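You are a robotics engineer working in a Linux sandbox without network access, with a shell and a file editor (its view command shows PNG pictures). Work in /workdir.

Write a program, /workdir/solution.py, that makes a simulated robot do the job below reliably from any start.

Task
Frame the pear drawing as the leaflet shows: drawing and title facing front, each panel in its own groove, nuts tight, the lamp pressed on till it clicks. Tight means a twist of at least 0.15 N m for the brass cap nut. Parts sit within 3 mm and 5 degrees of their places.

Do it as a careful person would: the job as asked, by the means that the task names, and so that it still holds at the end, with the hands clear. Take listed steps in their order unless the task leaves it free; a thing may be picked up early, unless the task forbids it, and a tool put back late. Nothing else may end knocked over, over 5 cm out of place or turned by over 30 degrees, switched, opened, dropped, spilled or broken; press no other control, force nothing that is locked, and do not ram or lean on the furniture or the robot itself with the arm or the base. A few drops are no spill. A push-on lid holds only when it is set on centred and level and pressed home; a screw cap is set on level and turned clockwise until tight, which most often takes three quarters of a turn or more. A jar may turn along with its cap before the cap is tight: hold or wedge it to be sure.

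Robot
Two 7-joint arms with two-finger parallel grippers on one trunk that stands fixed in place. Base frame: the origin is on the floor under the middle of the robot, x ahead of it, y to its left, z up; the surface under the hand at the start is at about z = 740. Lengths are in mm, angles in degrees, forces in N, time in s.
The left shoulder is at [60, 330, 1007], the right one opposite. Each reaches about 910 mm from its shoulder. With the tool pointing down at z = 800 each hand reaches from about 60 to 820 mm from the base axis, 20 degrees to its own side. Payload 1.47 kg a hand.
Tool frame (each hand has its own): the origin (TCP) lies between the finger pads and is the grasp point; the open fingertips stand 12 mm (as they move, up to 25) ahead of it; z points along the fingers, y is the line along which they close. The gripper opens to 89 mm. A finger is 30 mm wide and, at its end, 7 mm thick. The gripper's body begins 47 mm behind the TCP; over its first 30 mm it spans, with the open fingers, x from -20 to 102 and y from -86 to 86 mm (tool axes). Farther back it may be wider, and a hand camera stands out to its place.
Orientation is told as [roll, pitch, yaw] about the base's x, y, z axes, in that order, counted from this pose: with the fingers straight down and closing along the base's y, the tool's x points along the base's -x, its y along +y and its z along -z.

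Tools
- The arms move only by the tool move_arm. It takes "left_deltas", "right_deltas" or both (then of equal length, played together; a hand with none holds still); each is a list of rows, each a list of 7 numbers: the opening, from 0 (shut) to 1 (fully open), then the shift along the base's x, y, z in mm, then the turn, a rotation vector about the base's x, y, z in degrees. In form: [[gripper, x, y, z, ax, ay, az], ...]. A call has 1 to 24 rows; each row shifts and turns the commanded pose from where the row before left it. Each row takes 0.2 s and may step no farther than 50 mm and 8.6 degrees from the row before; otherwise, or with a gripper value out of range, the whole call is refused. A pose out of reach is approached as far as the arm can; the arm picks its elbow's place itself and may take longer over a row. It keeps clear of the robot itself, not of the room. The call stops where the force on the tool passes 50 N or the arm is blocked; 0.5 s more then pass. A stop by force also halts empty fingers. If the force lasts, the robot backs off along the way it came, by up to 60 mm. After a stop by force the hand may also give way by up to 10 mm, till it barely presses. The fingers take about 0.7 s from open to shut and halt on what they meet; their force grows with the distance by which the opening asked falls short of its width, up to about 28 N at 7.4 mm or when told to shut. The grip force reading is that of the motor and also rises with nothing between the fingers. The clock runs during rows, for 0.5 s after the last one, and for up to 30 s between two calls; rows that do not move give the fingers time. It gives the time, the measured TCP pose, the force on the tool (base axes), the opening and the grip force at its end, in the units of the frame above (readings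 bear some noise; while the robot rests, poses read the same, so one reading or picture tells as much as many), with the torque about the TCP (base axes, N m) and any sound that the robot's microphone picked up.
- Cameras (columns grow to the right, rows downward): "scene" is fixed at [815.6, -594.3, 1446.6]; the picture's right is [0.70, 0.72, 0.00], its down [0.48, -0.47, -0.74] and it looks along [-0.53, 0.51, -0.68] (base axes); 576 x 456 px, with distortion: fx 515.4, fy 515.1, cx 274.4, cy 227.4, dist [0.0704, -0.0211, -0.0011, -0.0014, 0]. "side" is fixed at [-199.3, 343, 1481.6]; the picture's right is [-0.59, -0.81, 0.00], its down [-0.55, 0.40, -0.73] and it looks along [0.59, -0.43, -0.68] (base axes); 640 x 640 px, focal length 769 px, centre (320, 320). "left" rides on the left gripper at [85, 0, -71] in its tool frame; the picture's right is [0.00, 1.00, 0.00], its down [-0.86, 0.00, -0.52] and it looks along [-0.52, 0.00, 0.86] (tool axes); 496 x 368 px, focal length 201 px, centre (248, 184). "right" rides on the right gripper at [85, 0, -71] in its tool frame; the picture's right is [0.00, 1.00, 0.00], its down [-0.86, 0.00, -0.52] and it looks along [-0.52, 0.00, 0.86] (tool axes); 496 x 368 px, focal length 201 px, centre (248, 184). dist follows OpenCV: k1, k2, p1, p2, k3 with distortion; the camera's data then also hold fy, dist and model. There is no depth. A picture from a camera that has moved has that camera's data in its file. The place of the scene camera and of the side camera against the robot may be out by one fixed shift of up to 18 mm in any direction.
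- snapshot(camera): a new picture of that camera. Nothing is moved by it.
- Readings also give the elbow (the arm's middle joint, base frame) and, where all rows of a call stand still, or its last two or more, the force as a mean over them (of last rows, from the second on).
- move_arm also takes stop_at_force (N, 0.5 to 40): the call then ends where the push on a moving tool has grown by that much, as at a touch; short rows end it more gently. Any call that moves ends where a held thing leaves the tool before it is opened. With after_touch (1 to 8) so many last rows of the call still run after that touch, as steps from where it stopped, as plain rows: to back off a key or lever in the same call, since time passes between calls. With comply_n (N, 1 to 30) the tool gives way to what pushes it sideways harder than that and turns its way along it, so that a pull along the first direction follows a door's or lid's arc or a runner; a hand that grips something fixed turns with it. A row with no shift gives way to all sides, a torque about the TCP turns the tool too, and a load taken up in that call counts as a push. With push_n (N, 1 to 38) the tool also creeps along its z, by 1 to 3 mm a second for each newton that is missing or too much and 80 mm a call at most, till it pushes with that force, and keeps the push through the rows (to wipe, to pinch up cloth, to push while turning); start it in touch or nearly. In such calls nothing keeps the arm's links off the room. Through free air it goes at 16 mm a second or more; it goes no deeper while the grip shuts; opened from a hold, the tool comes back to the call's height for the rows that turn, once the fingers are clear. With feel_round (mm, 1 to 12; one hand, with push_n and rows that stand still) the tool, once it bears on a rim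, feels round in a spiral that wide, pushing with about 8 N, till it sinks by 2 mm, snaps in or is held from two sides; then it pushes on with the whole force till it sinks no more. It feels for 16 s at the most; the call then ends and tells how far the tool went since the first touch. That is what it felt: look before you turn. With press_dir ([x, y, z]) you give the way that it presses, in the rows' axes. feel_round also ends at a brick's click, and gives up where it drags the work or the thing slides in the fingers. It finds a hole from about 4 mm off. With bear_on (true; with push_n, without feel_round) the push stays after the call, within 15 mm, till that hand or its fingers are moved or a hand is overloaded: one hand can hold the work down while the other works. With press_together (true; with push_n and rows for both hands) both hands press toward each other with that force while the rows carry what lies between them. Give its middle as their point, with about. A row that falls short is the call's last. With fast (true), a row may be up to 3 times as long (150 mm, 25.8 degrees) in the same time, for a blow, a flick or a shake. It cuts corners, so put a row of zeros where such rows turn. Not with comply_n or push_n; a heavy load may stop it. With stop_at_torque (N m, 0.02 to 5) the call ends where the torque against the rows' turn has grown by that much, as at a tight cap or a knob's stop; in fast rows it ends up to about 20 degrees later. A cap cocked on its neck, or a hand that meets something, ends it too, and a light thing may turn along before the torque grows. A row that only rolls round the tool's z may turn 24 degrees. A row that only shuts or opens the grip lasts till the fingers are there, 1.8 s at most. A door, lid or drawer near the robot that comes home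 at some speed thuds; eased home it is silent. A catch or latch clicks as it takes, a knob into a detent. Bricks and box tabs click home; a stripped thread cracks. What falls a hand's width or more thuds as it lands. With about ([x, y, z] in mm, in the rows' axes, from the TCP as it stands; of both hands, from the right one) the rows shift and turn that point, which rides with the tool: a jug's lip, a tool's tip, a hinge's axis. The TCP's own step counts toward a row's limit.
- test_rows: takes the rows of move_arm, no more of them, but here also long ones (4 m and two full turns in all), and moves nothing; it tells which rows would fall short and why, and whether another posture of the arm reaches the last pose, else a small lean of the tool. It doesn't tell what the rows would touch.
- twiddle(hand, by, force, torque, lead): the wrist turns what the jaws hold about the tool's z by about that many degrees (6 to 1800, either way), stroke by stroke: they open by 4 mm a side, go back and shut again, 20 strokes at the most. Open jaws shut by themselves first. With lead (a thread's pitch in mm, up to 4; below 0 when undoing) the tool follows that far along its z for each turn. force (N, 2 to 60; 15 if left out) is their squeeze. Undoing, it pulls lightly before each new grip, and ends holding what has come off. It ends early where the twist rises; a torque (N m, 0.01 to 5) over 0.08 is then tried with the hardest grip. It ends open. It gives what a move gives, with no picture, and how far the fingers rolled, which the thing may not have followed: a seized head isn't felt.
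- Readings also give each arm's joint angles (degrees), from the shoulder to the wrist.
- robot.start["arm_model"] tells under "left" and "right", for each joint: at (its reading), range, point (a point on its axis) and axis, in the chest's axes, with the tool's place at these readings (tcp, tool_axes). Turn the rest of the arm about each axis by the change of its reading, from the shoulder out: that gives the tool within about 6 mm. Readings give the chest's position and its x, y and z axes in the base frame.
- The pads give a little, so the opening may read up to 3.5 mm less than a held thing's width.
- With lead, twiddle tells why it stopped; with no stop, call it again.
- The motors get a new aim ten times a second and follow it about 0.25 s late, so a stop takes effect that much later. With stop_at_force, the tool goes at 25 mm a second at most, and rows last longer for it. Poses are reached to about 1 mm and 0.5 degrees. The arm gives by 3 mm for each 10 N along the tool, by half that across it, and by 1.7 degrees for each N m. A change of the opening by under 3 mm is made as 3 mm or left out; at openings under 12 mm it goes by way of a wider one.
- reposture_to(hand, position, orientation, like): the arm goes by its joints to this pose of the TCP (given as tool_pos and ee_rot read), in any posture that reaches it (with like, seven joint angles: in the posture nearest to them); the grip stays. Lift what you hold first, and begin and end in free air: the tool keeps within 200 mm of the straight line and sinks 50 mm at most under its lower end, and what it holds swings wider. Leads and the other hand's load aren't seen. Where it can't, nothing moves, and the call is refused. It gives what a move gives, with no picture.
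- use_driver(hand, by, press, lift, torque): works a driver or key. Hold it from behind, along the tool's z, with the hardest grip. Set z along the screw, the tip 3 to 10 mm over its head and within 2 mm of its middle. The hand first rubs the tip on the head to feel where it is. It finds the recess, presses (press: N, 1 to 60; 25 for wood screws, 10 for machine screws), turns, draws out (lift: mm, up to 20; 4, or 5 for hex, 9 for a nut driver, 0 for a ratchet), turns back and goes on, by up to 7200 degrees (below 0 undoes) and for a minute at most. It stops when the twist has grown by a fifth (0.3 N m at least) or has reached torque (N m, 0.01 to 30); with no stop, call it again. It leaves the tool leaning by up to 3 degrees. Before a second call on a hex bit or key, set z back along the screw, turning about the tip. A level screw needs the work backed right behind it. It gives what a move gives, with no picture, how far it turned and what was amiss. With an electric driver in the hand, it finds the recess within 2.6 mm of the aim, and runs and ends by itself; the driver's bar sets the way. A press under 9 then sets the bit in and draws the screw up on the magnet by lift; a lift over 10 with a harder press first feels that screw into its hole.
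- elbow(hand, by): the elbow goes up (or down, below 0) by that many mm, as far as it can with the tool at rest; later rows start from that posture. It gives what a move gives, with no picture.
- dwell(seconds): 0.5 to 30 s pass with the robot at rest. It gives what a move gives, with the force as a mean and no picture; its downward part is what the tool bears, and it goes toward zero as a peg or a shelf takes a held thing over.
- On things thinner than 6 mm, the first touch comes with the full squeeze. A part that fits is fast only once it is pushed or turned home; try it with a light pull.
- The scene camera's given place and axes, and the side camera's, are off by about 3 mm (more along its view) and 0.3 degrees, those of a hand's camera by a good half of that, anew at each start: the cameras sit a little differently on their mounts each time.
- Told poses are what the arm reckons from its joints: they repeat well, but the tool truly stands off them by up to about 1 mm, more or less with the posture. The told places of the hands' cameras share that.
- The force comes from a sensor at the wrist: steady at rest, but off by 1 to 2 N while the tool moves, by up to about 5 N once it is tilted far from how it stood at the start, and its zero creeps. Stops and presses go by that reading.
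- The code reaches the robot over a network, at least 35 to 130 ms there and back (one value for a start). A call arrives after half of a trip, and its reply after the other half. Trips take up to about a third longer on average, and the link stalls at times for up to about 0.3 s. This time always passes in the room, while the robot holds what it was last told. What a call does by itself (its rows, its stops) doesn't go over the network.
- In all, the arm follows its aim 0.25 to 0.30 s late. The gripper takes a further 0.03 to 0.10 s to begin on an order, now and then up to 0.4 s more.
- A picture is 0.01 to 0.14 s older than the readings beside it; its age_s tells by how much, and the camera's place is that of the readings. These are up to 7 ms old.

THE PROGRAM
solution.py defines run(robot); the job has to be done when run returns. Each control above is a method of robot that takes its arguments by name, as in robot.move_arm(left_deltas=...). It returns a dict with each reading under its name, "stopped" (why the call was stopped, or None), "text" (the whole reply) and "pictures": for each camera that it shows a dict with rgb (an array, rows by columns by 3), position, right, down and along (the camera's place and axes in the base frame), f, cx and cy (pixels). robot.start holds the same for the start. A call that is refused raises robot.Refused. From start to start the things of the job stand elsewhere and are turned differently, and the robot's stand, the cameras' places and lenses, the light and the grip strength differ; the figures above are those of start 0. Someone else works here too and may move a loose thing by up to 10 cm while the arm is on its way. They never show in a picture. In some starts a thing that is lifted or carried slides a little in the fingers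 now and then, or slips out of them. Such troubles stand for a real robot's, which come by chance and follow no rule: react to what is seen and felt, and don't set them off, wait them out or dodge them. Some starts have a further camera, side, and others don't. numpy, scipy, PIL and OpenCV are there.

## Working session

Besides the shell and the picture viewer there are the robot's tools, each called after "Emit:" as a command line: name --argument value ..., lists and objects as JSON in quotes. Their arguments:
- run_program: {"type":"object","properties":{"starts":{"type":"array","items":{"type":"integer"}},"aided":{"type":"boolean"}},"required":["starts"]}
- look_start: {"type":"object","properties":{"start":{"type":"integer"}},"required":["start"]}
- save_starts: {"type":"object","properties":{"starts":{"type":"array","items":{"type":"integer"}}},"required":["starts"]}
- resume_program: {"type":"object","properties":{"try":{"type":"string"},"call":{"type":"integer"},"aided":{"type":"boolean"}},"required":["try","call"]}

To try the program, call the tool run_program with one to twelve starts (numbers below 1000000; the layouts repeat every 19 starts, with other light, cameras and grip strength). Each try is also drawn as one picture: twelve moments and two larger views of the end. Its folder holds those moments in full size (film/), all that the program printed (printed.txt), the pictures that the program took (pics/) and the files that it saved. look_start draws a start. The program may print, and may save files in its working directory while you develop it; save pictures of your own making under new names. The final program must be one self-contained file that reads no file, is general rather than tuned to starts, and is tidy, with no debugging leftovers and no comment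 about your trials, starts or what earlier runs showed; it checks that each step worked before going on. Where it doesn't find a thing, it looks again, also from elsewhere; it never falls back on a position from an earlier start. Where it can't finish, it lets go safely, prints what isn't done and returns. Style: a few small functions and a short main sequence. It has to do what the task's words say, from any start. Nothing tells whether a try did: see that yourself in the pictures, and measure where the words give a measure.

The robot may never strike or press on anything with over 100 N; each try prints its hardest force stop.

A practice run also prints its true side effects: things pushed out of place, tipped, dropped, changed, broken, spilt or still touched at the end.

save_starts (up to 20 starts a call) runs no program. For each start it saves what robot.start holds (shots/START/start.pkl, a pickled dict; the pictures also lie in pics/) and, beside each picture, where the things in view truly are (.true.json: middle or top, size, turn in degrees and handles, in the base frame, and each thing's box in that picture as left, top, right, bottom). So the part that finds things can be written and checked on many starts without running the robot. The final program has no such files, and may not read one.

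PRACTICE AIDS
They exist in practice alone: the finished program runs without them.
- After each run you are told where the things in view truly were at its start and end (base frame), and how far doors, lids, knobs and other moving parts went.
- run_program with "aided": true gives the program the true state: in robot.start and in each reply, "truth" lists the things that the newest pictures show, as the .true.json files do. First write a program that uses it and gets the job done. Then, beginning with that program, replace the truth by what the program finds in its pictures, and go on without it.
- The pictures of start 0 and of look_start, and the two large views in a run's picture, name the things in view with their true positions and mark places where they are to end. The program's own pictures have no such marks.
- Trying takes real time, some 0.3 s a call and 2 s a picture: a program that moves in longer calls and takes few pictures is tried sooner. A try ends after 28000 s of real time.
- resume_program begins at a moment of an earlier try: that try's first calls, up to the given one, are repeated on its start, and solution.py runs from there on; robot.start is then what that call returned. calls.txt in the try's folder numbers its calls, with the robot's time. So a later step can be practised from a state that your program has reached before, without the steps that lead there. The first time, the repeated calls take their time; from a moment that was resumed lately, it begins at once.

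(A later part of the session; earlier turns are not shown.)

```bash
cd /workdir && cat src/f_scene.py; cat dev.py ed.py build.py; ls; ls runs | tail
```

```text
# ---------------------------------------------------------------- finding things

def find_board(views):
    """The board's rough pose: where a rectangle of the mat's size is greenest."""
    best = (0.35, None)
    grid = np.moveaxis(np.mgrid[-450:451:5, -700:701:5, 0:1], 0, -1)[:, :, 0]
    for yaw in range(-20, 21, 2):
        centre = pose((500, 0, 746), yaw * Z)
        points = apply(centre, grid)
        green = np.max([view.inside(view.project(points)) * view.sample(view.tints[..., GREEN], points) for view in views], 0)
        score = cv2.blur(green, (161, 61))
        k = np.unravel_index(score.argmax(), score.shape)
        if score[k] > best[0]:
            best = score[k], centre @ pose(grid[k] - MAT.middle * (1, 1, 0))
    return best[1]


def calibrate(board, views):
    """The board's exact pose; how the cameras sit on the hands is found along with it."""
    whole = Shape([*PLINTH.blocks, *MAT.blocks, *HOLDERS.blocks[1:]], spacing=4)
    return fit([(whole, board, (10, 10, 0.05, 0.01, 0.01, 2), board)], views, NO_BOXES, (6, 4, 3, 2, 1.5), mounts=True)[0]


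def find_leaflet(board, evidence):
    """The leaflet's pose on the table."""
    sheet = apply(LEAFLET.blocks[0], np.mgrid[0:1, -0.95:1:0.19, -0.95:1:0.19].reshape(3, -1).T)
    beside = apply(LEAFLET.blocks[0], [(0, y, z) for y in (-1.08, 1.08) for z in np.arange(-0.9, 0.3, 0.1)]
                   + [(0, y, -1.1) for y in np.arange(-0.9, 1, 0.1)])
    best, middle = None, board @ pose((280, 0, -6))
    for step in (40, 13, 4):
        poses = np.array([middle @ pose((step * x, step * y, 0), step / 4 * yaw * Z)
                          for x in range(-3, 4) for y in range(-7, 8) for yaw in range(-3, 4)])
        votes = [evidence(apply(poses, points), PAPER).mean(1) for points in (sheet, beside)]
        middle = poses[np.argmax(votes[0] - 0.5 * votes[1])]
    return fit_one(LEAFLET, middle, (5, 5, 0.1, 0.01, 0.01, 2), evidence.views)


def rack_order(views, slots, names):
    """Which of the named panels stands in which slot: each but the pane has a colour of its own."""
    looks = []
    for k, T in enumerate(slots):
        border = apply(T, [(0, y, 139) for y in range(-90, 91, 10)])
        others = np.vstack([NO_BOXES] + [S @ PANEL.boxes for S in slots[:k] + slots[k + 1:]])
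        facing = [view for view in views if abs(unit(view.eye - border[9]) @ T[:3, 0]) > 0.2]
        seen = np.vstack([np.zeros(6)] + [view.sample(view.tints, border[view.shows(border, others)]) for view in facing]).mean(0)
        looks.append(dict(zip(PANELS, (seen[BROWN], seen[PAPER], seen[BLUE], 0))))
    return max(itertools.permutations(names), key=lambda order: sum(look[name] for look, name in zip(looks, order)))


class Scene:
    """What is known of the things on the table."""

    def __init__(self):
        self.board, self.rack, self.known = None, {}, False
        self.plinth, self.holders = Thing("plinth", PLINTH), Thing("holders", HOLDERS)
        self.leaflet = Thing("leaflet", LEAFLET)
        self.parts = [Thing(name, shape) for name, shape in PARTS]

    def loose(self):
        return [part for part in self.parts if not part.seat and part.pose is not None]

    def fixed(self):
        return [self.plinth, self.holders] + [part for part in self.parts if part.seat]

    def empty(self):
        """The seats that are still to be filled, in the leaflet's order."""
        return [seat for seat in SEATS if all(part.seat is not seat for part in self.parts)]

    def others(self, *but):
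        """The boxes of all things but these."""
        return boxes_of(thing for thing in self.fixed() + self.loose() + [self.leaflet] if thing not in but)

    def boxes(self, *but):
        """All that an arm has to keep clear of; before a survey that is all the space low over the table."""
        unknown = NO_BOXES if self.known else [box((170, 1200), 2000, (700, 1020))]
        if self.board is None:
            return np.array(unknown)
        return np.vstack([unknown, self.board @ np.vstack([[TABLE], MAT.boxes, WALLS]), self.others(*but)])

    def floor(self, points):
        """The height of the mat or the table under each point."""
        return self.board[2, 3] - 6 * ~within(apply(inv(self.board), points) * (1, 1, 0) - Z, MAT.boxes)

    def find(self, views):
        """Finds the leaflet and the parts that aren't in their seats; those that don't show are left without a pose."""
        self.plinth.pose = self.holders.pose = self.board = calibrate(self.board, views)
        for thing in self.loose() + [self.leaflet]:
            thing.pose = None
        self.find_panels(views)
        self.leaflet.pose = find_leaflet(self.board, Evidence(views, self.fixed() + self.loose()))
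        evidence, floor = Evidence(views, self.fixed() + self.loose() + [self.leaflet]), self.board[2, 3] - 6
        wanted = [part for part in self.parts if part.pose is None and part.name not in PANELS]
        for part in [part for part in wanted if part.name in HOMES]:
            merit, T = best_fit(part.shape, [self.board @ HOMES[part.name]], evidence, floor, self.others(self.holders), (2, 1.5))
            if merit > 0.3:
                part.pose = self.board @ HOMES[part.name]
                evidence.explain(part)
        grid = apply(self.board, np.mgrid[-240:330:6, -560:560:6, 0:130:6].reshape(3, -1).T)
        for colour in (WALNUT, BRASS):
            points = grid[evidence(grid, colour) > 0.3]
            while shapes := {part.shape: part for part in wanted if part.pose is None and part.shape.colours[0] == colour}:
                options = [(*hunt(shape, evidence, points, floor, self.others()), part) for shape, part in shapes.items()]
                merit, T, part = max(options, key=lambda option: option[0] + option[2].shape.size.max() / 600)
                if merit < 0.75:
                    break
                part.pose = self.settled(part.shape, T, views)
                evidence.explain(part)
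        self.known = True

    def find_panels(self, views):
        """Finds the panels in the rack."""
        wanted = {part.name: part for part in self.parts if part.name in PANELS and not part.seat}
        slots = [self.board @ pose((x, 285, 4)) for x in RACK_SLOTS]
        if len(wanted) == len(slots):
            self.rack = dict(zip(rack_order(views, slots, PANELS), slots))
        jobs = [(part.shape, self.rack[name], (1, 2, 0.3, 0.1, 2, 0.5), self.rack[name]) for name, part in wanted.items()]
        for part, T in zip(wanted.values(), fit(jobs, views, self.others(), (4, 3, 2, 1.5)) if jobs else ()):
            part.pose = T

    def settled(self, shape, T, views):
        """The pose put right where the thing plainly stands on the mat or the table."""
        level = pose(T[:3, 3] * (1, 1, 0) + self.floor([T[:3, 3]]) * Z) @ aimed((0, 0, 0), Z, T[:3, 1])
        if shape in (NUT, LAMP) and T[2, 2] > 0.97 and abs(T[2, 3] - level[2, 3]) < 8:
            return fit_one(shape, level, (3, 3, 1e-3, 1e-3, 1e-3, 3), views, self.others(), (3, 2, 1.5))
        return T


def survey(hands):
    """Looks at the whole board from all round and finds what lies there."""
    scene, views = hands[0].scene, []
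    if scene.board is None:
        for hand in hands:
            hand.move([raised(hand.pose, max(0, 1080 - hand.pose[2, 3]))])
        for ahead, hand in itertools.product((500, 650), hands):
            if scene.board is None:
                side = hand.arm.outward * Y
                views.append(look([hand], (ahead, 0, 746) + 130 * side, [(420, 0, 1270) + 260 * side], [0]))
                scene.board = find_board(list(filter(None, views))) if len(views) > 1 else None
        if scene.board is None:
            raise Trouble("the parts board is not in sight")
    for x, y in ((-200, 330), (-200, -30), (-200, -470), (-30, -250), (130, -470), (130, -130), (130, 130), (0, 420)):
        x, y = (x, y) + scene.known * RANDOM.uniform(-50, 50, 2)
        eyes = apply(scene.board, [(x - back, y, 410 + up) for back in (0, 50, 100, 150) for up in (0, 40)])
        views.append(look(hands, apply(scene.board, (0.4 * x, 0.75 * y - 10, 0)), eyes, 40 * np.arange(len(eyes))))
    scene.find(list(filter(None, views)))
import sys,glob,pickle,time
sys.path.insert(0,'/workdir')
for _f in sorted(glob.glob('/workdir/src/*.py')): exec(compile(open(_f).read(),_f,'exec'))
from tools import load,montage,truth,lastrun
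np.set_printoptions(precision=2,suppress=True,linewidth=200)
def tool(p,yaw=0,pitch=0,roll=0): return pose(p,Rotation.from_euler('xyz',[roll,pitch,yaw],degrees=True).as_matrix()@np.diag([-1.,1,-1]))
class FakeHand:
    def __init__(s,side='right'): s.mount=pose();s.side=side
def survey_views(s):
    f=sorted(glob.glob(f'/workdir/runs/*_start{s}/survey.pk'))[-1]
    hs={k:FakeHand(k) for k in('left','right')}
    return [View(p,hs[k],rb) for p,k,rb in load(f)]
COLS=[(255,255,0),(255,0,255),(0,255,255),(0,0,255),(255,100,0),(255,255,255),(0,255,0),(0,128,255)]
def overlay(v,items,s=2,blockers=NO_BOXES,crop=None):
    im=cv2.resize(np.clip(v.image[...,::-1],0,255).astype(np.uint8),None,fx=s,fy=s,interpolation=cv2.INTER_CUBIC)
    for k,t in enumerate(items):
        sh,T=(t.shape,t.pose) if isinstance(t,Thing) else t
        if T is None: continue
        for x,y in (v.edges(sh,T,blockers)[1]+.5)*s-.5: cv2.circle(im,(int(x+.5),int(y+.5)),0 if s<3 else 1,COLS[k%8],-1)
    return im if crop is None else im[int(crop[1]*s):int(crop[3]*s),int(crop[0]*s):int(crop[2]*s)]
def vortho(v,o,u,w,ur,wr,s=1,grid=100):
    a=np.arange(ur[0],ur[1],1/s);b=np.arange(wr[0],wr[1],1/s)
    P=np.array(o)+a[None,:,None]*np.array(u)+b[:,None,None]*np.array(w)
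    q=v.project(P).astype(np.float32)
    im=np.clip(cv2.remap(v.image[...,::-1].copy(),q[...,0],q[...,1],cv2.INTER_CUBIC),0,255).astype(np.uint8)
    for t in np.arange(np.ceil(ur[0]/grid)*grid,ur[1],grid):
        x=int((t-ur[0])*s); cv2.putText(im,str(int(t)),(x-8,12),0,.35,(255,255,0))
        for k in np.arange(np.ceil(wr[0]/grid)*grid,wr[1],grid): cv2.circle(im,(x,int((k-wr[0])*s)),1,(255,255,0),-1)
    for t in np.arange(np.ceil(wr[0]/grid)*grid,wr[1],grid): cv2.putText(im,str(int(t)),(2,int((t-wr[0])*s)+4),0,.35,(255,255,0))
    return im
def pr(T): return None if T is None else np.r_[T[:3,3],gap(pose(),T)[1]].round(1).tolist()
def plinth_at(s): return np.array([t['centre'][:2] for t in truth(s%19) if 'plinth' in t['name']][0]+[746])
def start_of(s): return load(f'/workdir/shots/{s%19}/start.pkl')
def calib(s):
    vs=survey_views(s);return vs,calibrate(find_board(vs[:2]),vs)
ALL=[0,1,2,3,4,5,6,7,8,9,10,11,12,14,15,16,17,18]
def pfit(build,p,views,sigma=None,blockers=NO_BOXES,reaches=(4,3,2,1.5,1.5)):
    """build(p)->lines (n,2,3) in base frame, and boxes that hide"""
    p=np.array(p,float);p0=p.copy();sigma=np.ones(len(p))*5 if sigma is None else np.array(sigma,float)
    for reach in reaches:
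        L,Bx=build(p);L=np.array(L);n=np.maximum(1,norm(L[:,1]-L[:,0])//2).astype(int)
        k=np.repeat(np.arange(len(L)),n);sh=np.concatenate([(np.arange(m)+1)/(m+1) for m in n])[:,None]
        pts=lambda q:(lambda M:M[k,0]*(1-sh)+M[k,1]*sh)(np.array(build(q)[0]))
        P=pts(p);J=np.stack([(pts(p+.01*e)-P)/.01 for e in np.eye(len(p))],-1);al=unit(L[k,1]-L[k,0]);F=[]
        for v in views:
            ok=v.shows(P,np.vstack([blockers,grown(np.array(Bx).reshape(-1,4,4),-.15)]))
            px=v.project(P[ok]);nm=unit(v.project(P[ok]+al[ok])-px)[:,::-1]*(1,-1)
            F.append((np.einsum('ni,nij->nj',v.pull(P[ok],nm),J[ok]),*v.steps(px,nm,reach,False)))
        p+=robust_step(*map(np.concatenate,zip(*F)),reach,sigma,p-p0)
    return p
def boxes_lines(bs): return [e for b in bs for e in box_edges(b)]
def scene_of(s,fresh=False):
    import os
    f=f'/workdir/tmp/scene{s}.pk';sc=Scene()
    if fresh or not os.path.exists(f):
        vs=survey_views(s);sc.board=find_board(vs[:2]);sc.find(vs)
        pickle.dump((sc.board,sc.leaflet.pose,[p.pose for p in sc.parts]),open(f,'wb'))
    B,sc.leaflet.pose,P=load(f);sc.board=sc.plinth.pose=sc.holders.pose=B;sc.known=True
    for p,T in zip(sc.parts,P): p.pose=T
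    return sc
TN={'short rail':'short','long rail':'long','lamp':'picture lamp','nut':'nut','post':'post'}
def terr(t,s):
    if t.pose is None: return None
    c=apply(t.pose,(t.shape.corners.min(0)+t.shape.corners.max(0))/2)
    C=apply(t.pose,t.shape.corners);c2=(C.min(0)+C.max(0))/2
    tr=[x for x in truth(s%19) if TN.get(t.name,t.name) in x['name']]
    return round(float(min([min(norm(c-x['centre']),norm(c2-x['centre'])) for x in tr])),1)
def mload(f):
    m=load(f);st=m['state'];sc=Scene();sc.board=sc.plinth.pose=sc.holders.pose=st['board'];sc.leaflet.pose=st['leaflet'];sc.known=True;sc.rack=st.get('rack')
    for p,(T,k) in zip(sc.parts,st['parts']): p.pose,p.seat=T,None if k is None else SEATS[k]
    hs={k:FakeHand(k) for k in('left','right')}
    for k in hs: hs[k].mount=st['mounts'][k];hs[k].scene=sc
    m['views']=[View(p,hs[k],rb) for p,k,rb in m['views']];m['scene']=sc;m['part']=sc.parts[m['part']];m['hands']=hs
    return m
def mshow(run,ns,s=2,plain=False,cols=2,size=None):
    ims=[]
    for n in ns:
        m=mload(glob.glob(f'/workdir/runs/{run}*/m{n}.pk')[0]);p=m['part']
        for v in m['views']:
            c=v.project(apply(m['T'],p.shape.middle));crop=None
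            if size: c=np.clip(c,size/2,v.size-size/2);crop=np.r_[c-size/2,c+size/2]
            if plain: ims.append(overlay(v,[],s,crop=crop))
            ims.append(overlay(v,[(p.shape,m['T'])]+([] if size else [m['scene'].plinth]),s,m['scene'].others(p,m['scene'].plinth),crop=crop))
    montage(ims,'/workdir/tmp/m1.png',cols)
def sub(f,*pairs):
    s=open('/workdir/src/'+f).read()
    for a,b in zip(pairs[::2],pairs[1::2]):
        assert a in s,(f,a)
        s=s.replace(a,b)
    open('/workdir/src/'+f,'w').write(s)
def between(f,a,b,new):
    s=open('/workdir/src/'+f).read();i=s.index(a);j=s.index(b,i+1) if b else len(s)
    open('/workdir/src/'+f,'w').write(s[:i]+new+s[j:])
import glob,sys
src=''.join(open(f).read() for f in sorted(glob.glob('/workdir/src/*.py')))
if len(sys.argv)>1: src+='\n'+open(sys.argv[1]).read()
open('/workdir/solution.py','w').write(src)
__pycache__
both.sh
build.py
dev.py
ed.py
exp.py
last.sh
lib0.py
pics
runs
shots
solution.py
src
start0
tmp
tools.py
022_start10
022_start11
022_start12
022_start13
022_start14
022_start15
022_start16
022_start17
023_start6
024_start6
```

```bash
cd /workdir && cat tmp/logged.py; cat tmp/v2.py; cat tmp/p1.py; ls runs/024_start6 | head -80; wc runs/024_start6/log.txt; head -90 runs/024_start6/log.txt | cut -c1-220
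```

```text
import pickle,time,os
_T0=time.time();_S={'clock':0,'n':0,'snaps':[],'k':0}
def log(*a):
    with open('log.txt','a') as f: print(f"{_S['clock']:6.0f} #{_S['n']}",*a,file=f)
def _r(v,n=1): return np.round(np.asarray(v,float),n).tolist()
def _pr(T): return _r(np.r_[T[:3,3],gap(pose(),T)[1]])
def _rel(A,B): return _r(np.r_[gap(A,B)],1)
_vi=View.__init__
def _init(s,picture,hand,rb):
    _vi(s,picture,hand,rb);s.raw=({k:picture[k] for k in('rgb','position','right','down','along','f','cx','cy')},hand.side,rb)
View.__init__=_init
_call=Hand.call
def _c(s,control,**a):
    rows=a.get(s.side+'_deltas');_S['n']+=1
    r=getattr(s.robot,control)(**a);_S['clock']=r['clock']
    extra={k:r[k] for k in r if not k.startswith(('left_','right_','left j','right j','chest','text','stopped','pict','clock','truth','stops'))}
    if control!='snapshot':
        with open('calls.log','a') as f: print(f"{r['clock']:6.0f} #{_S['n']}",s.side[0],control,len(rows or ()),a.get('stop_at_force',''),r[s.side+'_tool_pos'],r[s.side+'_ee_rot'],'F',r[s.side+'_contact_force'],'w',r[s.side+'_grip_width'],'q',_r(r[s.side+'_joint angles'],0),r['stopped'] or '',extra or '',file=f)
    if extra or r['stopped'] and "row's line" not in r['stopped'] or control=='twiddle': log('   !',s.side,control,r[s.side+'_tool_pos'],r[s.side+'_contact_force'],r[s.side+'_moment'],r['stopped'],extra)
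    class R:
        pass
    real=s.robot;fake=R();setattr(fake,control,lambda **k:r);s.robot=fake
    try: return _call(s,control,**a)
    finally: s.robot=real
Hand.call=_c
def _state(hands):
    sc=hands[0].scene
    return dict(board=sc.board,leaflet=sc.leaflet.pose,rack=sc.rack,parts=[(p.pose,SEATS.index(p.seat) if p.seat else None) for p in sc.parts],mounts={h.side:h.mount for h in hands})
_find=Scene.find
def _f(s,views):
    _S['k']+=1;pickle.dump([v.raw for v in views],open('survey.pk' if not s.known else f"resurvey{_S['k']}.pk",'wb'));_find(s,views)
    log('survey',len(views),_r(s.board[:2,3]),[(p.name,None if p.pose is None else _r(p.middle,0)) for p in s.parts if not p.seat and p.name not in PANELS])
Scene.find=_f
_np=next_plan
def next_plan(hands,name):
    pickle.dump(_state(hands),open(f"state{_S['n']}.pk",'wb'));t=time.time()
    p=_np(hands,name);a,b=p.part.pose@p.tool,p.goal@p.tool
    log(f"PLAN {p.part.name} {p.hand.side} c{p.cost:.0f} w{p.width:.0f} lean {angle(a[:3,2],-Z):.0f}/{angle(b[:3,2],-Z):.0f} tip{_r(apply(p.tool,(0,0,fingertip(p.width))),0)} to {p.seat.name} {_r(p.goal[:3,3],0)} ({time.time()-t:.0f}s, real {time.time()-_T0:.0f})")
    return p
_fo=fit_one
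_pick=pick
def pick(plan):
    global fit_one
    def fo(shape,T,sigma,views,blockers,reaches):
        F=_fo(shape,T,sigma,views,blockers,reaches);log('  seen',_rel(T,F),'support %.2f'%support(shape,F,views,blockers))
        pickle.dump(dict(views=[v.raw for v in views],state=_state([plan.hand,plan.hand.other]),part=plan.hand.scene.parts.index(plan.part),T=F),open(f"m{_S['n']}.pk",'wb'));return F
    fit_one=fo
    try: _pick(plan)
    finally: fit_one=_fo
_measure=measure
def measure(plan,views,sigma,frame,guesses):
    st=_state([plan.hand,plan.hand.other]);T,goal=_measure(plan,views,sigma,frame,guesses);b=plan.hand.scene.others(plan.part)
    log('  meas d',_rel(plan.part.pose,T),'goal',_r(goal[:3,3]-plan.goal[:3,3]),'off',_rel(goal,T),'sup',[round(support(plan.part.shape,T,[v],b),2).item() for v in views])
    pickle.dump(dict(views=[v.raw for v in views],state=st,part=plan.hand.scene.parts.index(plan.part),T=T,goal=plan.goal,seat=SEATS.index(plan.seat) if plan.seat in SEATS else None,sigma=sigma,frame=frame,guesses=guesses,side=plan.hand.side),open(f"m{_S['n']}.pk",'wb'))
    return T,goal
_print=print
def print(*a,**k):
    if 'file' not in k: log('>>>',*a)
    _print(*a,**k)
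_snap=Hand.snap
def _s(s): _S['n']+=1;return _snap(s)
Hand.snap=_s
exec(open('/workdir/dev.py').read())
for n in (377,380,383,386,389,392,395,398,401):
    m=mload(f'runs/024_start6/m{n}.pk');p=m['part'];sc=m['scene'];b=sc.others(p)
    if n==377: H=inv(m['frame'])@m['guesses'][0]
    G=m['frame']@H
    for d in (pose(),pose(5*X),pose(-5*Z),pose(turn=4*Y)):
        T=fit([(p.shape,m['frame']@d@H,(3,1,3,.25,3,.25),m['frame'])],m['views'],b,(5,3,2,1.5),.5)[0]
        print(n,np.r_[gap(G,T)].round(1),[round(support(p.shape,T,[v],b),2) for v in m['views']],end=' | ') if n<390 or not d[:3,3].any() else 0
    print()
exec(open('/workdir/dev.py').read())
class FakeRobot:
    def __init__(s,st): s.start=st
def setup(s):
    sc=scene_of(s);r=FakeRobot(start_of(s));hs=[Hand(r,k,sc) for k in('left','right')];hs[0].other,hs[1].other=hs[1],hs[0]
    return sc,hs
def show(p):
    if p is None: return 'NONE'
    a,b=p.part.pose@p.tool,p.goal@p.tool
    return f"{p.hand.side[0]} c{p.cost:.0f} w{p.width:.0f} lean {angle(a[:3,2],-Z):.0f}/{angle(b[:3,2],-Z):.0f} tip{apply(p.tool,(0,0,fingertip(p.width))).round()} seat{p.seat.at[1]}"
if __name__=='__main__':
  for s in map(int,sys.argv[1:]):
    sc,hs=setup(s);print('==',s,sc.board[:2,3].round());n=0
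    while sc.empty() and n<20:
        n+=1;t=time.time();name=sc.empty()[0].name
        try: p=next_plan(hs,name)
        except Trouble as e:
            print('  ',e);part=[q for q in sc.parts if q.name==name and not q.seat][0];seat=sc.empty()[0]
            part.pose,part.seat=seat.poses(sc.board)[0],seat;continue
        if len(sys.argv)<4 or p.cost>30 or p.seat is REST: print(f'  {p.part.name:10}',show(p),f'{time.time()-t:.0f}s','REST '+str((apply(p.goal,p.part.shape.middle)-sc.board[:3,3]).round()) if p.seat is REST else '')
        p.part.pose,p.part.seat=p.goal,None if p.seat is REST else p.seat
calls.log
calls.txt
film.png
log.txt
m100.pk
m103.pk
m106.pk
m109.pk
m112.pk
m115.pk
m118.pk
m121.pk
m124.pk
m127.pk
m130.pk
m133.pk
m136.pk
m139.pk
m142.pk
m145.pk
m148.pk
m151.pk
m154.pk
m157.pk
m160.pk
m163.pk
m166.pk
m169.pk
m172.pk
m175.pk
m178.pk
m181.pk
m184.pk
m187.pk
m190.pk
m193.pk
m196.pk
m199.pk
m202.pk
m205.pk
m208.pk
m211.pk
m214.pk
m217.pk
m227.pk
m230.pk
m233.pk
m237.pk
m259.pk
m271.pk
m274.pk
m277.pk
m281.pk
m284.pk
m296.pk
m299.pk
m30.pk
m303.pk
m307.pk
m310.pk
m321.pk
m324.pk
m328.pk
m332.pk
m335.pk
m346.pk
m349.pk
m353.pk
m357.pk
m366.pk
m377.pk
m380.pk
m383.pk
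m386.pk
m389.pk
m392.pk
m395.pk
m398.pk
m401.pk
m404.pk
  147  3410 19142 runs/024_start6/log.txt
    56 #27 survey 10 [499.6, 4.3] [('short rail', [369.0, 114.0, 755.0]), ('post', [327.0, -344.0, 757.0]), ('post', [608.0, -211.0, 843.0]), ('long rail', [347.0, -169.0, 754.0]), ('nut', [469.0, -256.0, 756.0]), ('nut'
    56 #27 PLAN short rail right c16 w40 lean 3/0 tip[0.0, -0.0, 5.0] to short rail [505.0, 4.0, 768.0] (0s, real 111)
    85 #30   seen [0.8, 0.1, 0.5, -0.2, -0.1, -0.1] support 0.87
   110 #42   meas d [-0.7, -0.4, -0.7, 0.3, -0.5, 0.0] goal [-0.1, 0.2, 0.0] off [-0.7, -0.4, 33.7, 0.6, -0.5, -0.0] sup [0.38, 0.4]
   112 #45   meas d [0.2, 0.4, -0.3, 0.0, -0.7, 0.0] goal [-0.1, 0.2, 0.1] off [0.8, -0.1, 15.4, 0.1, -0.8, -0.0] sup [0.47, 0.45]
   115 #48   meas d [0.5, 0.3, 0.2, 0.1, -0.4, 0.0] goal [-0.1, 0.1, 0.2] off [0.1, 0.4, 0.7, -0.0, -0.3, 0.2] sup [0.57, 0.39]
   118 #52   meas d [-0.0, -0.3, -0.4, 0.0, -0.7, -0.1] goal [-0.1, 0.2, 0.2] off [0.0, 0.0, 0.4, 0.0, -1.0, 0.1] sup [0.6, 0.45]
   118 #52 PLAN post left c16 w22 lean 30/30 tip[-7.0, 0.0, 109.0] to post [505.0, 110.0, 754.0] (2s, real 245)
   141 #58   seen [0.3, 0.5, -1.3, 0.3, -0.1, -0.9] support 0.79
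   159 #69   meas d [0.3, -0.4, -0.7, -0.3, 0.3, 0.1] goal [0.2, 0.2, -0.2] off [1.3, -0.5, 39.1, -0.2, 0.1, -0.1] sup [0.66, 0.49]
   161 #72   meas d [1.0, -0.2, 1.5, -0.0, -0.4, 0.1] goal [0.2, 0.3, -0.3] off [0.1, -0.8, 21.0, -0.2, -0.1, 0.1] sup [0.29, 0.5]
   164 #75   meas d [0.4, -0.0, -0.4, 0.0, -0.0, 0.0] goal [0.2, 0.4, -0.3] off [1.0, -0.1, 0.1, -0.2, -0.1, 0.2] sup [0.23, 0.56]
   168 #79   meas d [0.1, 0.1, -0.1, 0.0, -0.2, -0.5] goal [0.4, 0.2, -0.1] off [0.9, 0.2, -0.2, -0.2, -0.4, -0.4] sup [0.55, 0.47]
   168 #79 PLAN post right c23 w40 lean 15/75 tip[0.0, 2.0, 96.0] to post [505.0, -102.0, 754.0] (0s, real 384)
   176 #83   seen [0.4, 1.2, 0.8, -0.1, -0.0, 0.0] support 0.75
   191 #94   meas d [-1.2, -0.1, 0.2, -0.5, 0.1, 0.7] goal [0.2, 0.2, -0.1] off [-0.9, -0.2, 39.5, -0.6, 0.0, 0.6] sup [0.67, 0.71]
   193 #97   meas d [0.6, -0.1, -0.3, 0.1, -0.1, 0.4] goal [-0.0, 0.3, -0.1] off [-0.3, -0.5, 19.8, 0.1, 0.0, 0.6] sup [0.63, 0.56]
   195 #100   meas d [0.1, -0.1, 0.1, 0.2, -0.0, 0.1] goal [-0.2, 0.3, -0.0] off [0.2, 1.1, 16.2, 0.2, 0.1, 0.3] sup [0.64, 0.61]
   196 #103   meas d [0.3, 0.4, 0.2, -0.1, -0.0, 0.5] goal [0.1, 0.2, -0.0] off [-0.2, 1.3, 23.5, 0.0, -0.0, 0.6] sup [0.64, 0.73]
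   198 #106   meas d [-0.1, -0.1, 0.0, 0.0, -0.0, 0.1] goal [0.2, 0.3, -0.0] off [0.7, -0.9, 20.7, -0.0, -0.0, 0.0] sup [0.63, 0.65]
   200 #109   meas d [0.1, 0.4, 0.1, 0.0, 0.0, 0.6] goal [-0.0, 0.2, -0.0] off [-0.1, 0.3, 16.2, 0.1, 0.0, 0.7] sup [0.66, 0.54]
   201 #112   meas d [0.2, -0.5, 0.0, -0.2, -0.0, 0.3] goal [0.2, 0.2, -0.0] off [-0.3, -0.3, 23.7, -0.2, -0.0, 0.9] sup [0.67, 0.71]
   202 #115   meas d [-0.3, 0.6, -0.2, 0.2, -0.0, 0.5] goal [0.2, 0.1, -0.0] off [-0.2, 0.4, 20.5, 0.0, -0.0, 0.5] sup [0.64, 0.63]
   204 #118   meas d [-0.1, 0.1, -0.2, 0.0, -0.0, 0.3] goal [0.2, -0.0, -0.1] off [0.2, 0.5, 12.5, 0.3, -0.1, 0.6] sup [0.62, 0.63]
   206 #121   meas d [0.0, -0.5, 0.7, -0.2, 0.0, 0.4] goal [0.1, 0.2, 0.0] off [0.3, -0.3, 24.3, 0.1, -0.1, 0.9] sup [0.68, 0.51]
   207 #124   meas d [-0.2, 0.7, -0.3, 0.1, 0.0, 0.2] goal [0.2, 0.2, -0.0] off [-0.3, 0.6, 19.8, 0.2, -0.1, 0.1] sup [0.63, 0.66]
   209 #127   meas d [0.2, 0.1, -0.3, 0.1, -0.0, 0.1] goal [0.3, 0.1, 0.0] off [0.7, 0.7, 16.1, 0.3, -0.1, 0.1] sup [0.63, 0.58]
   211 #130   meas d [0.0, -0.6, -0.0, -0.2, -0.0, 0.2] goal [0.2, 0.1, -0.0] off [0.6, 0.1, 24.1, 0.1, -0.1, 0.3] sup [0.68, 0.49]
   212 #133   meas d [-0.1, 0.2, 0.1, 0.1, -0.0, -0.1] goal [0.2, 0.1, -0.1] off [0.9, 0.4, 19.9, 0.2, -0.1, 0.4] sup [0.61, 0.62]
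   214 #136   meas d [-0.0, 0.2, -0.1, 0.1, 0.0, -0.0] goal [0.2, 0.1, 0.1] off [-1.5, 0.3, 16.1, -0.0, 0.1, -0.2] sup [0.65, 0.63]
   216 #139   meas d [0.3, -0.4, 0.6, -0.2, -0.0, -0.1] goal [0.2, 0.1, -0.1] off [-1.7, -0.0, 23.7, -0.3, 0.1, -0.2] sup [0.66, 0.56]
   217 #142   meas d [-0.1, 0.1, -0.2, 0.0, 0.1, 0.0] goal [0.1, 0.1, 0.0] off [0.5, 0.2, 20.6, -0.1, 0.1, -0.2] sup [0.63, 0.52]
   219 #145   meas d [-0.1, 0.2, -0.3, 0.0, -0.0, -0.0] goal [0.3, -0.0, 0.0] off [0.8, 0.1, 13.3, 0.0, 0.1, -0.1] sup [0.58, 0.73]
   221 #148   meas d [0.1, -0.4, 0.1, -0.0, 0.0, -0.0] goal [0.2, 0.2, -0.1] off [0.6, -1.6, 23.5, -0.2, 0.1, -0.3] sup [0.66, 0.54]
   222 #151   meas d [-0.6, 0.2, -0.2, -0.0, 0.0, -0.1] goal [0.1, 0.1, -0.1] off [0.1, 0.8, 20.3, -0.1, 0.1, -0.2] sup [0.63, 0.48]
   224 #154   meas d [0.4, -0.2, -0.0, 0.1, 0.0, -0.0] goal [0.1, 0.2, 0.0] off [-0.0, 0.7, 16.0, -0.0, 0.1, -0.4] sup [0.66, 0.59]
   226 #157   meas d [0.1, -0.2, 0.2, -0.1, -0.0, 0.1] goal [0.2, 0.2, -0.1] off [-0.9, 0.6, 24.1, -0.2, 0.1, -0.2] sup [0.67, 0.66]
   227 #160   meas d [-0.1, 0.3, 0.2, -0.0, 0.0, 0.1] goal [0.1, 0.1, -0.0] off [0.6, 0.1, 20.2, -0.1, 0.1, -0.2] sup [0.62, 0.44]
   229 #163   meas d [-0.2, -0.5, 0.8, -1.6, 0.1, 0.1] goal [0.3, -0.1, 0.1] off [-1.0, -1.2, 13.9, -1.6, 0.2, -0.0] sup [0.61, 0.69]
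   231 #166   meas d [0.1, -0.4, 0.6, -0.0, 0.0, 0.1] goal [0.3, 0.2, -0.1] off [-1.0, -2.1, 24.3, -1.7, 0.3, 0.0] sup [0.7, 0.75]
   232 #169   meas d [0.0, 0.3, -0.2, 0.1, -0.0, 0.2] goal [0.3, 0.1, -0.0] off [0.3, 0.8, 20.3, 0.1, -0.0, 0.3] sup [0.62, 0.7]
   234 #172   meas d [-0.3, 0.1, -0.2, 0.0, 0.0, 0.1] goal [0.2, 0.0, -0.1] off [0.5, 0.2, 13.0, 0.1, 0.1, 0.4] sup [0.63, 0.72]
   236 #175   meas d [0.2, -0.7, 0.1, -0.2, 0.0, -0.0] goal [0.0, 0.2, -0.1] off [1.4, -0.7, 24.1, -0.0, 0.1, 0.4] sup [0.67, 0.56]
   237 #178   meas d [-0.1, 0.1, -0.0, 0.1, -0.0, 0.2] goal [0.2, 0.1, -0.0] off [-0.8, 0.3, 20.4, 0.1, 0.0, 0.6] sup [0.64, 0.54]
   239 #181   meas d [-0.1, 0.4, 0.1, -0.1, 0.1, 0.0] goal [0.3, 0.1, 0.1] off [-1.2, 1.6, 16.2, 0.2, -0.0, -0.3] sup [0.6, 0.69]
   240 #184   meas d [0.3, -0.1, 0.3, 0.0, -0.1, 0.2] goal [0.2, 0.1, -0.1] off [-1.4, 1.3, 24.4, 0.1, -0.0, -0.2] sup [0.64, 0.55]
   242 #187   meas d [-0.2, 0.1, -0.1, -0.1, 0.0, -0.1] goal [0.3, 0.2, 0.0] off [0.4, -0.1, 19.3, 0.2, -0.1, -0.2] sup [0.62, 0.67]
   244 #190   meas d [0.1, 0.3, -0.6, 0.0, -0.0, 0.1] goal [0.3, -0.1, -0.0] off [0.5, -1.1, 14.0, 0.2, -0.0, -0.1] sup [0.53, 0.67]
   245 #193   meas d [0.2, -0.8, 0.6, -0.2, -0.0, 0.2] goal [0.2, 0.1, -0.0] off [0.5, -2.2, 23.9, 0.1, -0.0, 0.0] sup [0.64, 0.67]
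   247 #196   meas d [-0.5, 0.4, -0.2, 0.2, 0.0, 0.0] goal [0.3, 0.1, 0.1] off [-0.1, 0.7, 20.2, 0.2, -0.0, -0.0] sup [0.62, 0.67]
   249 #199   meas d [0.3, -0.1, 0.2, 0.1, 0.0, 0.0] goal [0.2, 0.1, -0.0] off [1.3, 2.8, 16.4, 0.3, -0.0, -0.0] sup [0.63, 0.66]
   250 #202   meas d [0.1, 0.5, -0.0, -0.0, -0.0, 0.1] goal [0.3, 0.1, -0.1] off [0.5, 2.4, 23.6, 0.2, -0.0, 0.0] sup [0.65, 0.71]
   251 #205   meas d [-0.1, -0.4, 0.0, -0.1, 0.1, -0.1] goal [0.2, 0.1, -0.1] off [0.3, -0.2, 20.0, 0.1, -0.0, -0.0] sup [0.62, 0.64]
   254 #208   meas d [0.1, 0.5, -0.1, 0.0, -0.0, -0.2] goal [0.3, -0.1, -0.0] off [-1.5, 0.4, 13.2, 0.5, -0.2, 0.1] sup [0.55, 0.7]
   255 #211   meas d [-0.1, -0.9, -0.1, -0.1, 0.0, 0.1] goal [0.2, 0.2, -0.1] off [-1.9, -1.5, 23.7, -0.0, 0.2, -0.3] sup [0.67, 0.67]
   256 #214   meas d [0.2, 0.5, -0.1, 0.2, -0.0, 0.0] goal [0.3, 0.1, -0.0] off [0.0, 1.0, 20.2, 0.2, 0.1, -0.2] sup [0.61, 0.68]
   259 #217   meas d [-0.4, 0.4, 0.0, -0.0, -0.0, -0.2] goal [0.3, -0.1, -0.0] off [0.8, 0.3, 13.4, 0.3, 0.3, -0.1] sup [0.56, 0.68]
   260 #218 >>> Trouble: the post doesn't go into its seat
   281 #227   meas d [-0.7, -0.5, 0.6, -0.2, 0.3, 0.1] goal [0.0, 0.0, 0.0] off [-0.2, -0.3, 25.1, -0.2, 0.4, -0.0] sup [0.55, 0.49]
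   283 #230   meas d [0.4, -0.1, -0.5, -0.4, 0.0, -0.0] goal [0.0, 0.0, 0.0] off [-0.1, -0.2, 5.4, -0.6, -0.3, -0.0] sup [0.46, 0.51]
   285 #233   meas d [0.6, 0.3, 1.0, -0.2, 0.2, -0.1] goal [0.0, 0.0, 0.0] off [1.7, 0.3, 3.0, -0.5, 0.4, -0.0] sup [0.6, 0.61]
   288 #237   meas d [-2.0, 0.2, -3.4, 0.1, 0.7, -0.0] goal [0.0, 0.0, 0.0] off [-0.2, 0.4, -0.4, -0.4, 1.1, -0.1] sup [0.65, 0.54]
   326 #256 survey 8 [499.9, 4.5] [('post', [374.0, 90.0, 758.0]), ('long rail', [347.0, -168.0, 754.0]), ('nut', [471.0, -257.0, 756.0]), ('nut', [460.0, -208.0, 756.0]), ('lamp arm', [555.0, -350.0, 792.0]), ('lamp', [
   326 #256 PLAN post right c23 w40 lean 15/75 tip[0.0, 2.0, 96.0] to post [505.0, -102.0, 754.0] (0s, real 941)
   343 #259   seen [0.5, -0.2, -0.1, -0.0, -0.0, 0.0] support 0.76
   364 #271   meas d [-0.7, 1.6, 1.0, -0.1, 0.3, 0.6] goal [-0.0, 0.1, -0.3] off [-0.6, 1.9, 40.3, -0.4, 0.2, 0.6] sup [0.41, 0.67]
   366 #274   meas d [-0.2, 0.1, 0.1, 0.1, 0.0, 1.1] goal [0.1, 0.2, -0.1] off [-0.4, -0.2, 20.1, 0.3, 0.2, 1.1] sup [0.53, 0.65]
   369 #277   meas d [0.1, 0.1, -0.6, 0.1, -0.0, 0.3] goal [-0.0, -0.1, -0.3] off [0.1, 0.9, 0.1, 0.2, -0.0, 0.2] sup [0.55, 0.83]
   372 #281   meas d [-0.3, -0.8, 0.1, -0.2, 0.0, 1.5] goal [0.0, 0.0, -0.4] off [-0.2, -0.0, 0.4, -0.1, -0.0, 1.6] sup [0.61, 0.74]
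   372 #281 PLAN backing board left c14 w3 lean 1/0 tip[0.0, 0.0, 114.0] to backing board [516.0, 4.0, 784.0] (0s, real 1032)
   378 #284   seen [-0.2, 0.1, -0.0, -0.1, 0.1, -0.3] support 0.80
   400 #296   meas d [0.4, -0.6, 0.7, -0.0, -0.3, -0.1] goal [0.2, 0.1, 0.1] off [1.3, -0.4, 175.0, -0.0, -0.6, 0.0] sup [0.3, 0.49]
   402 #299   meas d [0.2, -0.1, -0.2, -0.0, 0.1, 0.1] goal [0.3, 0.1, 0.1] off [0.1, -0.7, 155.1, -0.1, 0.1, 0.0] sup [0.33, 0.5]
   414 #303   meas d [-1.0, 0.7, -1.5, 0.4, 0.4, -0.0] goal [0.0, -0.0, -0.0] off [-0.8, 0.5, 15.2, 0.3, 0.5, -0.0] sup [0.63, 0.46]
   417 #307   meas d [0.8, -0.5, -16.7, -1.1, -0.4, -0.2] goal [-0.0, -0.0, 0.1] off [0.0, 0.0, -1.6, -0.8, 0.0, -0.2] sup [0.64, 0.36]
   417 #307 PLAN pear drawing left c21 w3 lean 1/0 tip[0.0, 0.0, 135.0] to pear drawing [509.0, 4.0, 784.0] (0s, real 1145)
   422 #310   seen [0.2, 0.0, 0.2, -0.1, -0.2, -0.2] support 0.83
   436 #321   meas d [-0.2, -0.8, 0.0, 0.1, 0.5, 0.1] goal [0.0, 0.1, 0.1] off [-0.3, -1.0, 175.1, -0.0, 0.5, 0.1] sup [0.76, 0.45]
   438 #324   meas d [-1.0, 0.1, -0.8, 0.2, 0.0, -0.1] goal [0.1, 0.1, 0.1] off [0.1, 0.4, 154.4, 0.3, -0.2, 0.1] sup [0.8, 0.43]
   449 #328   meas d [0.1, -1.3, -0.2, -0.7, -0.0, 0.1] goal [0.1, 0.0, -0.0] off [-0.3, -1.8, 17.8, -0.4, -0.1, 0.2] sup [0.78, 0.5]
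   453 #332   meas d [0.0, 1.8, -17.4, 0.4, 0.6, -0.2] goal [0.2, 0.0, 0.0] off [-0.3, -0.0, 0.3, -0.0, 0.4, 0.0] sup [0.69, 0.41]
   453 #332 PLAN window mount left c21 w3 lean 0/0 tip[0.0, 0.0, 135.0] to window mount [501.0, 4.0, 784.0] (0s, real 1253)
   457 #335   seen [0.5, -0.0, 0.0, 0.1, 0.0, -0.6] support 0.46
   473 #346   meas d [-1.1, -0.8, 1.4, -0.0, 0.4, 0.0] goal [0.2, -0.1, 0.1] off [0.2, -0.7, 175.5, -0.0, -0.0, -0.1] sup [0.83, 0.53]
   475 #349   meas d [0.7, -0.3, 0.1, -0.1, -0.2, -0.1] goal [0.2, -0.0, 0.1] off [-0.0, -0.5, 154.9, -0.0, -0.2, -0.1] sup [0.76, 0.53]
   486 #353   meas d [-0.3, 1.7, -2.7, 0.5, 0.2, 0.2] goal [-0.0, -0.0, -0.2] off [0.1, 2.3, 16.2, 0.5, 0.0, -0.0] sup [0.71, 0.71]
   489 #357   meas d [0.1, -2.2, -14.0, -0.6, 0.2, -0.2] goal [0.1, 0.0, -0.2] off [0.1, -0.0, 2.2, -0.1, 0.3, -0.2] sup [0.76, 0.42]
   498 #363 PLAN clear pane left c21 w3 lean 1/0 tip[0.0, 0.0, 135.0] to clear pane [494.0, 4.0, 784.0] (0s, real 1407)
   503 #366   seen [0.3, 0.1, -0.0, -0.0, 0.3, -0.7] support 0.46
   518 #377   meas d [0.0, 2.0, -4.6, 1.3, 0.1, -0.1] goal [0.3, 0.0, 0.0] off [-1.3, 1.3, 170.0, 1.2, 0.3, 0.0] sup [0.54, 0.26]
```

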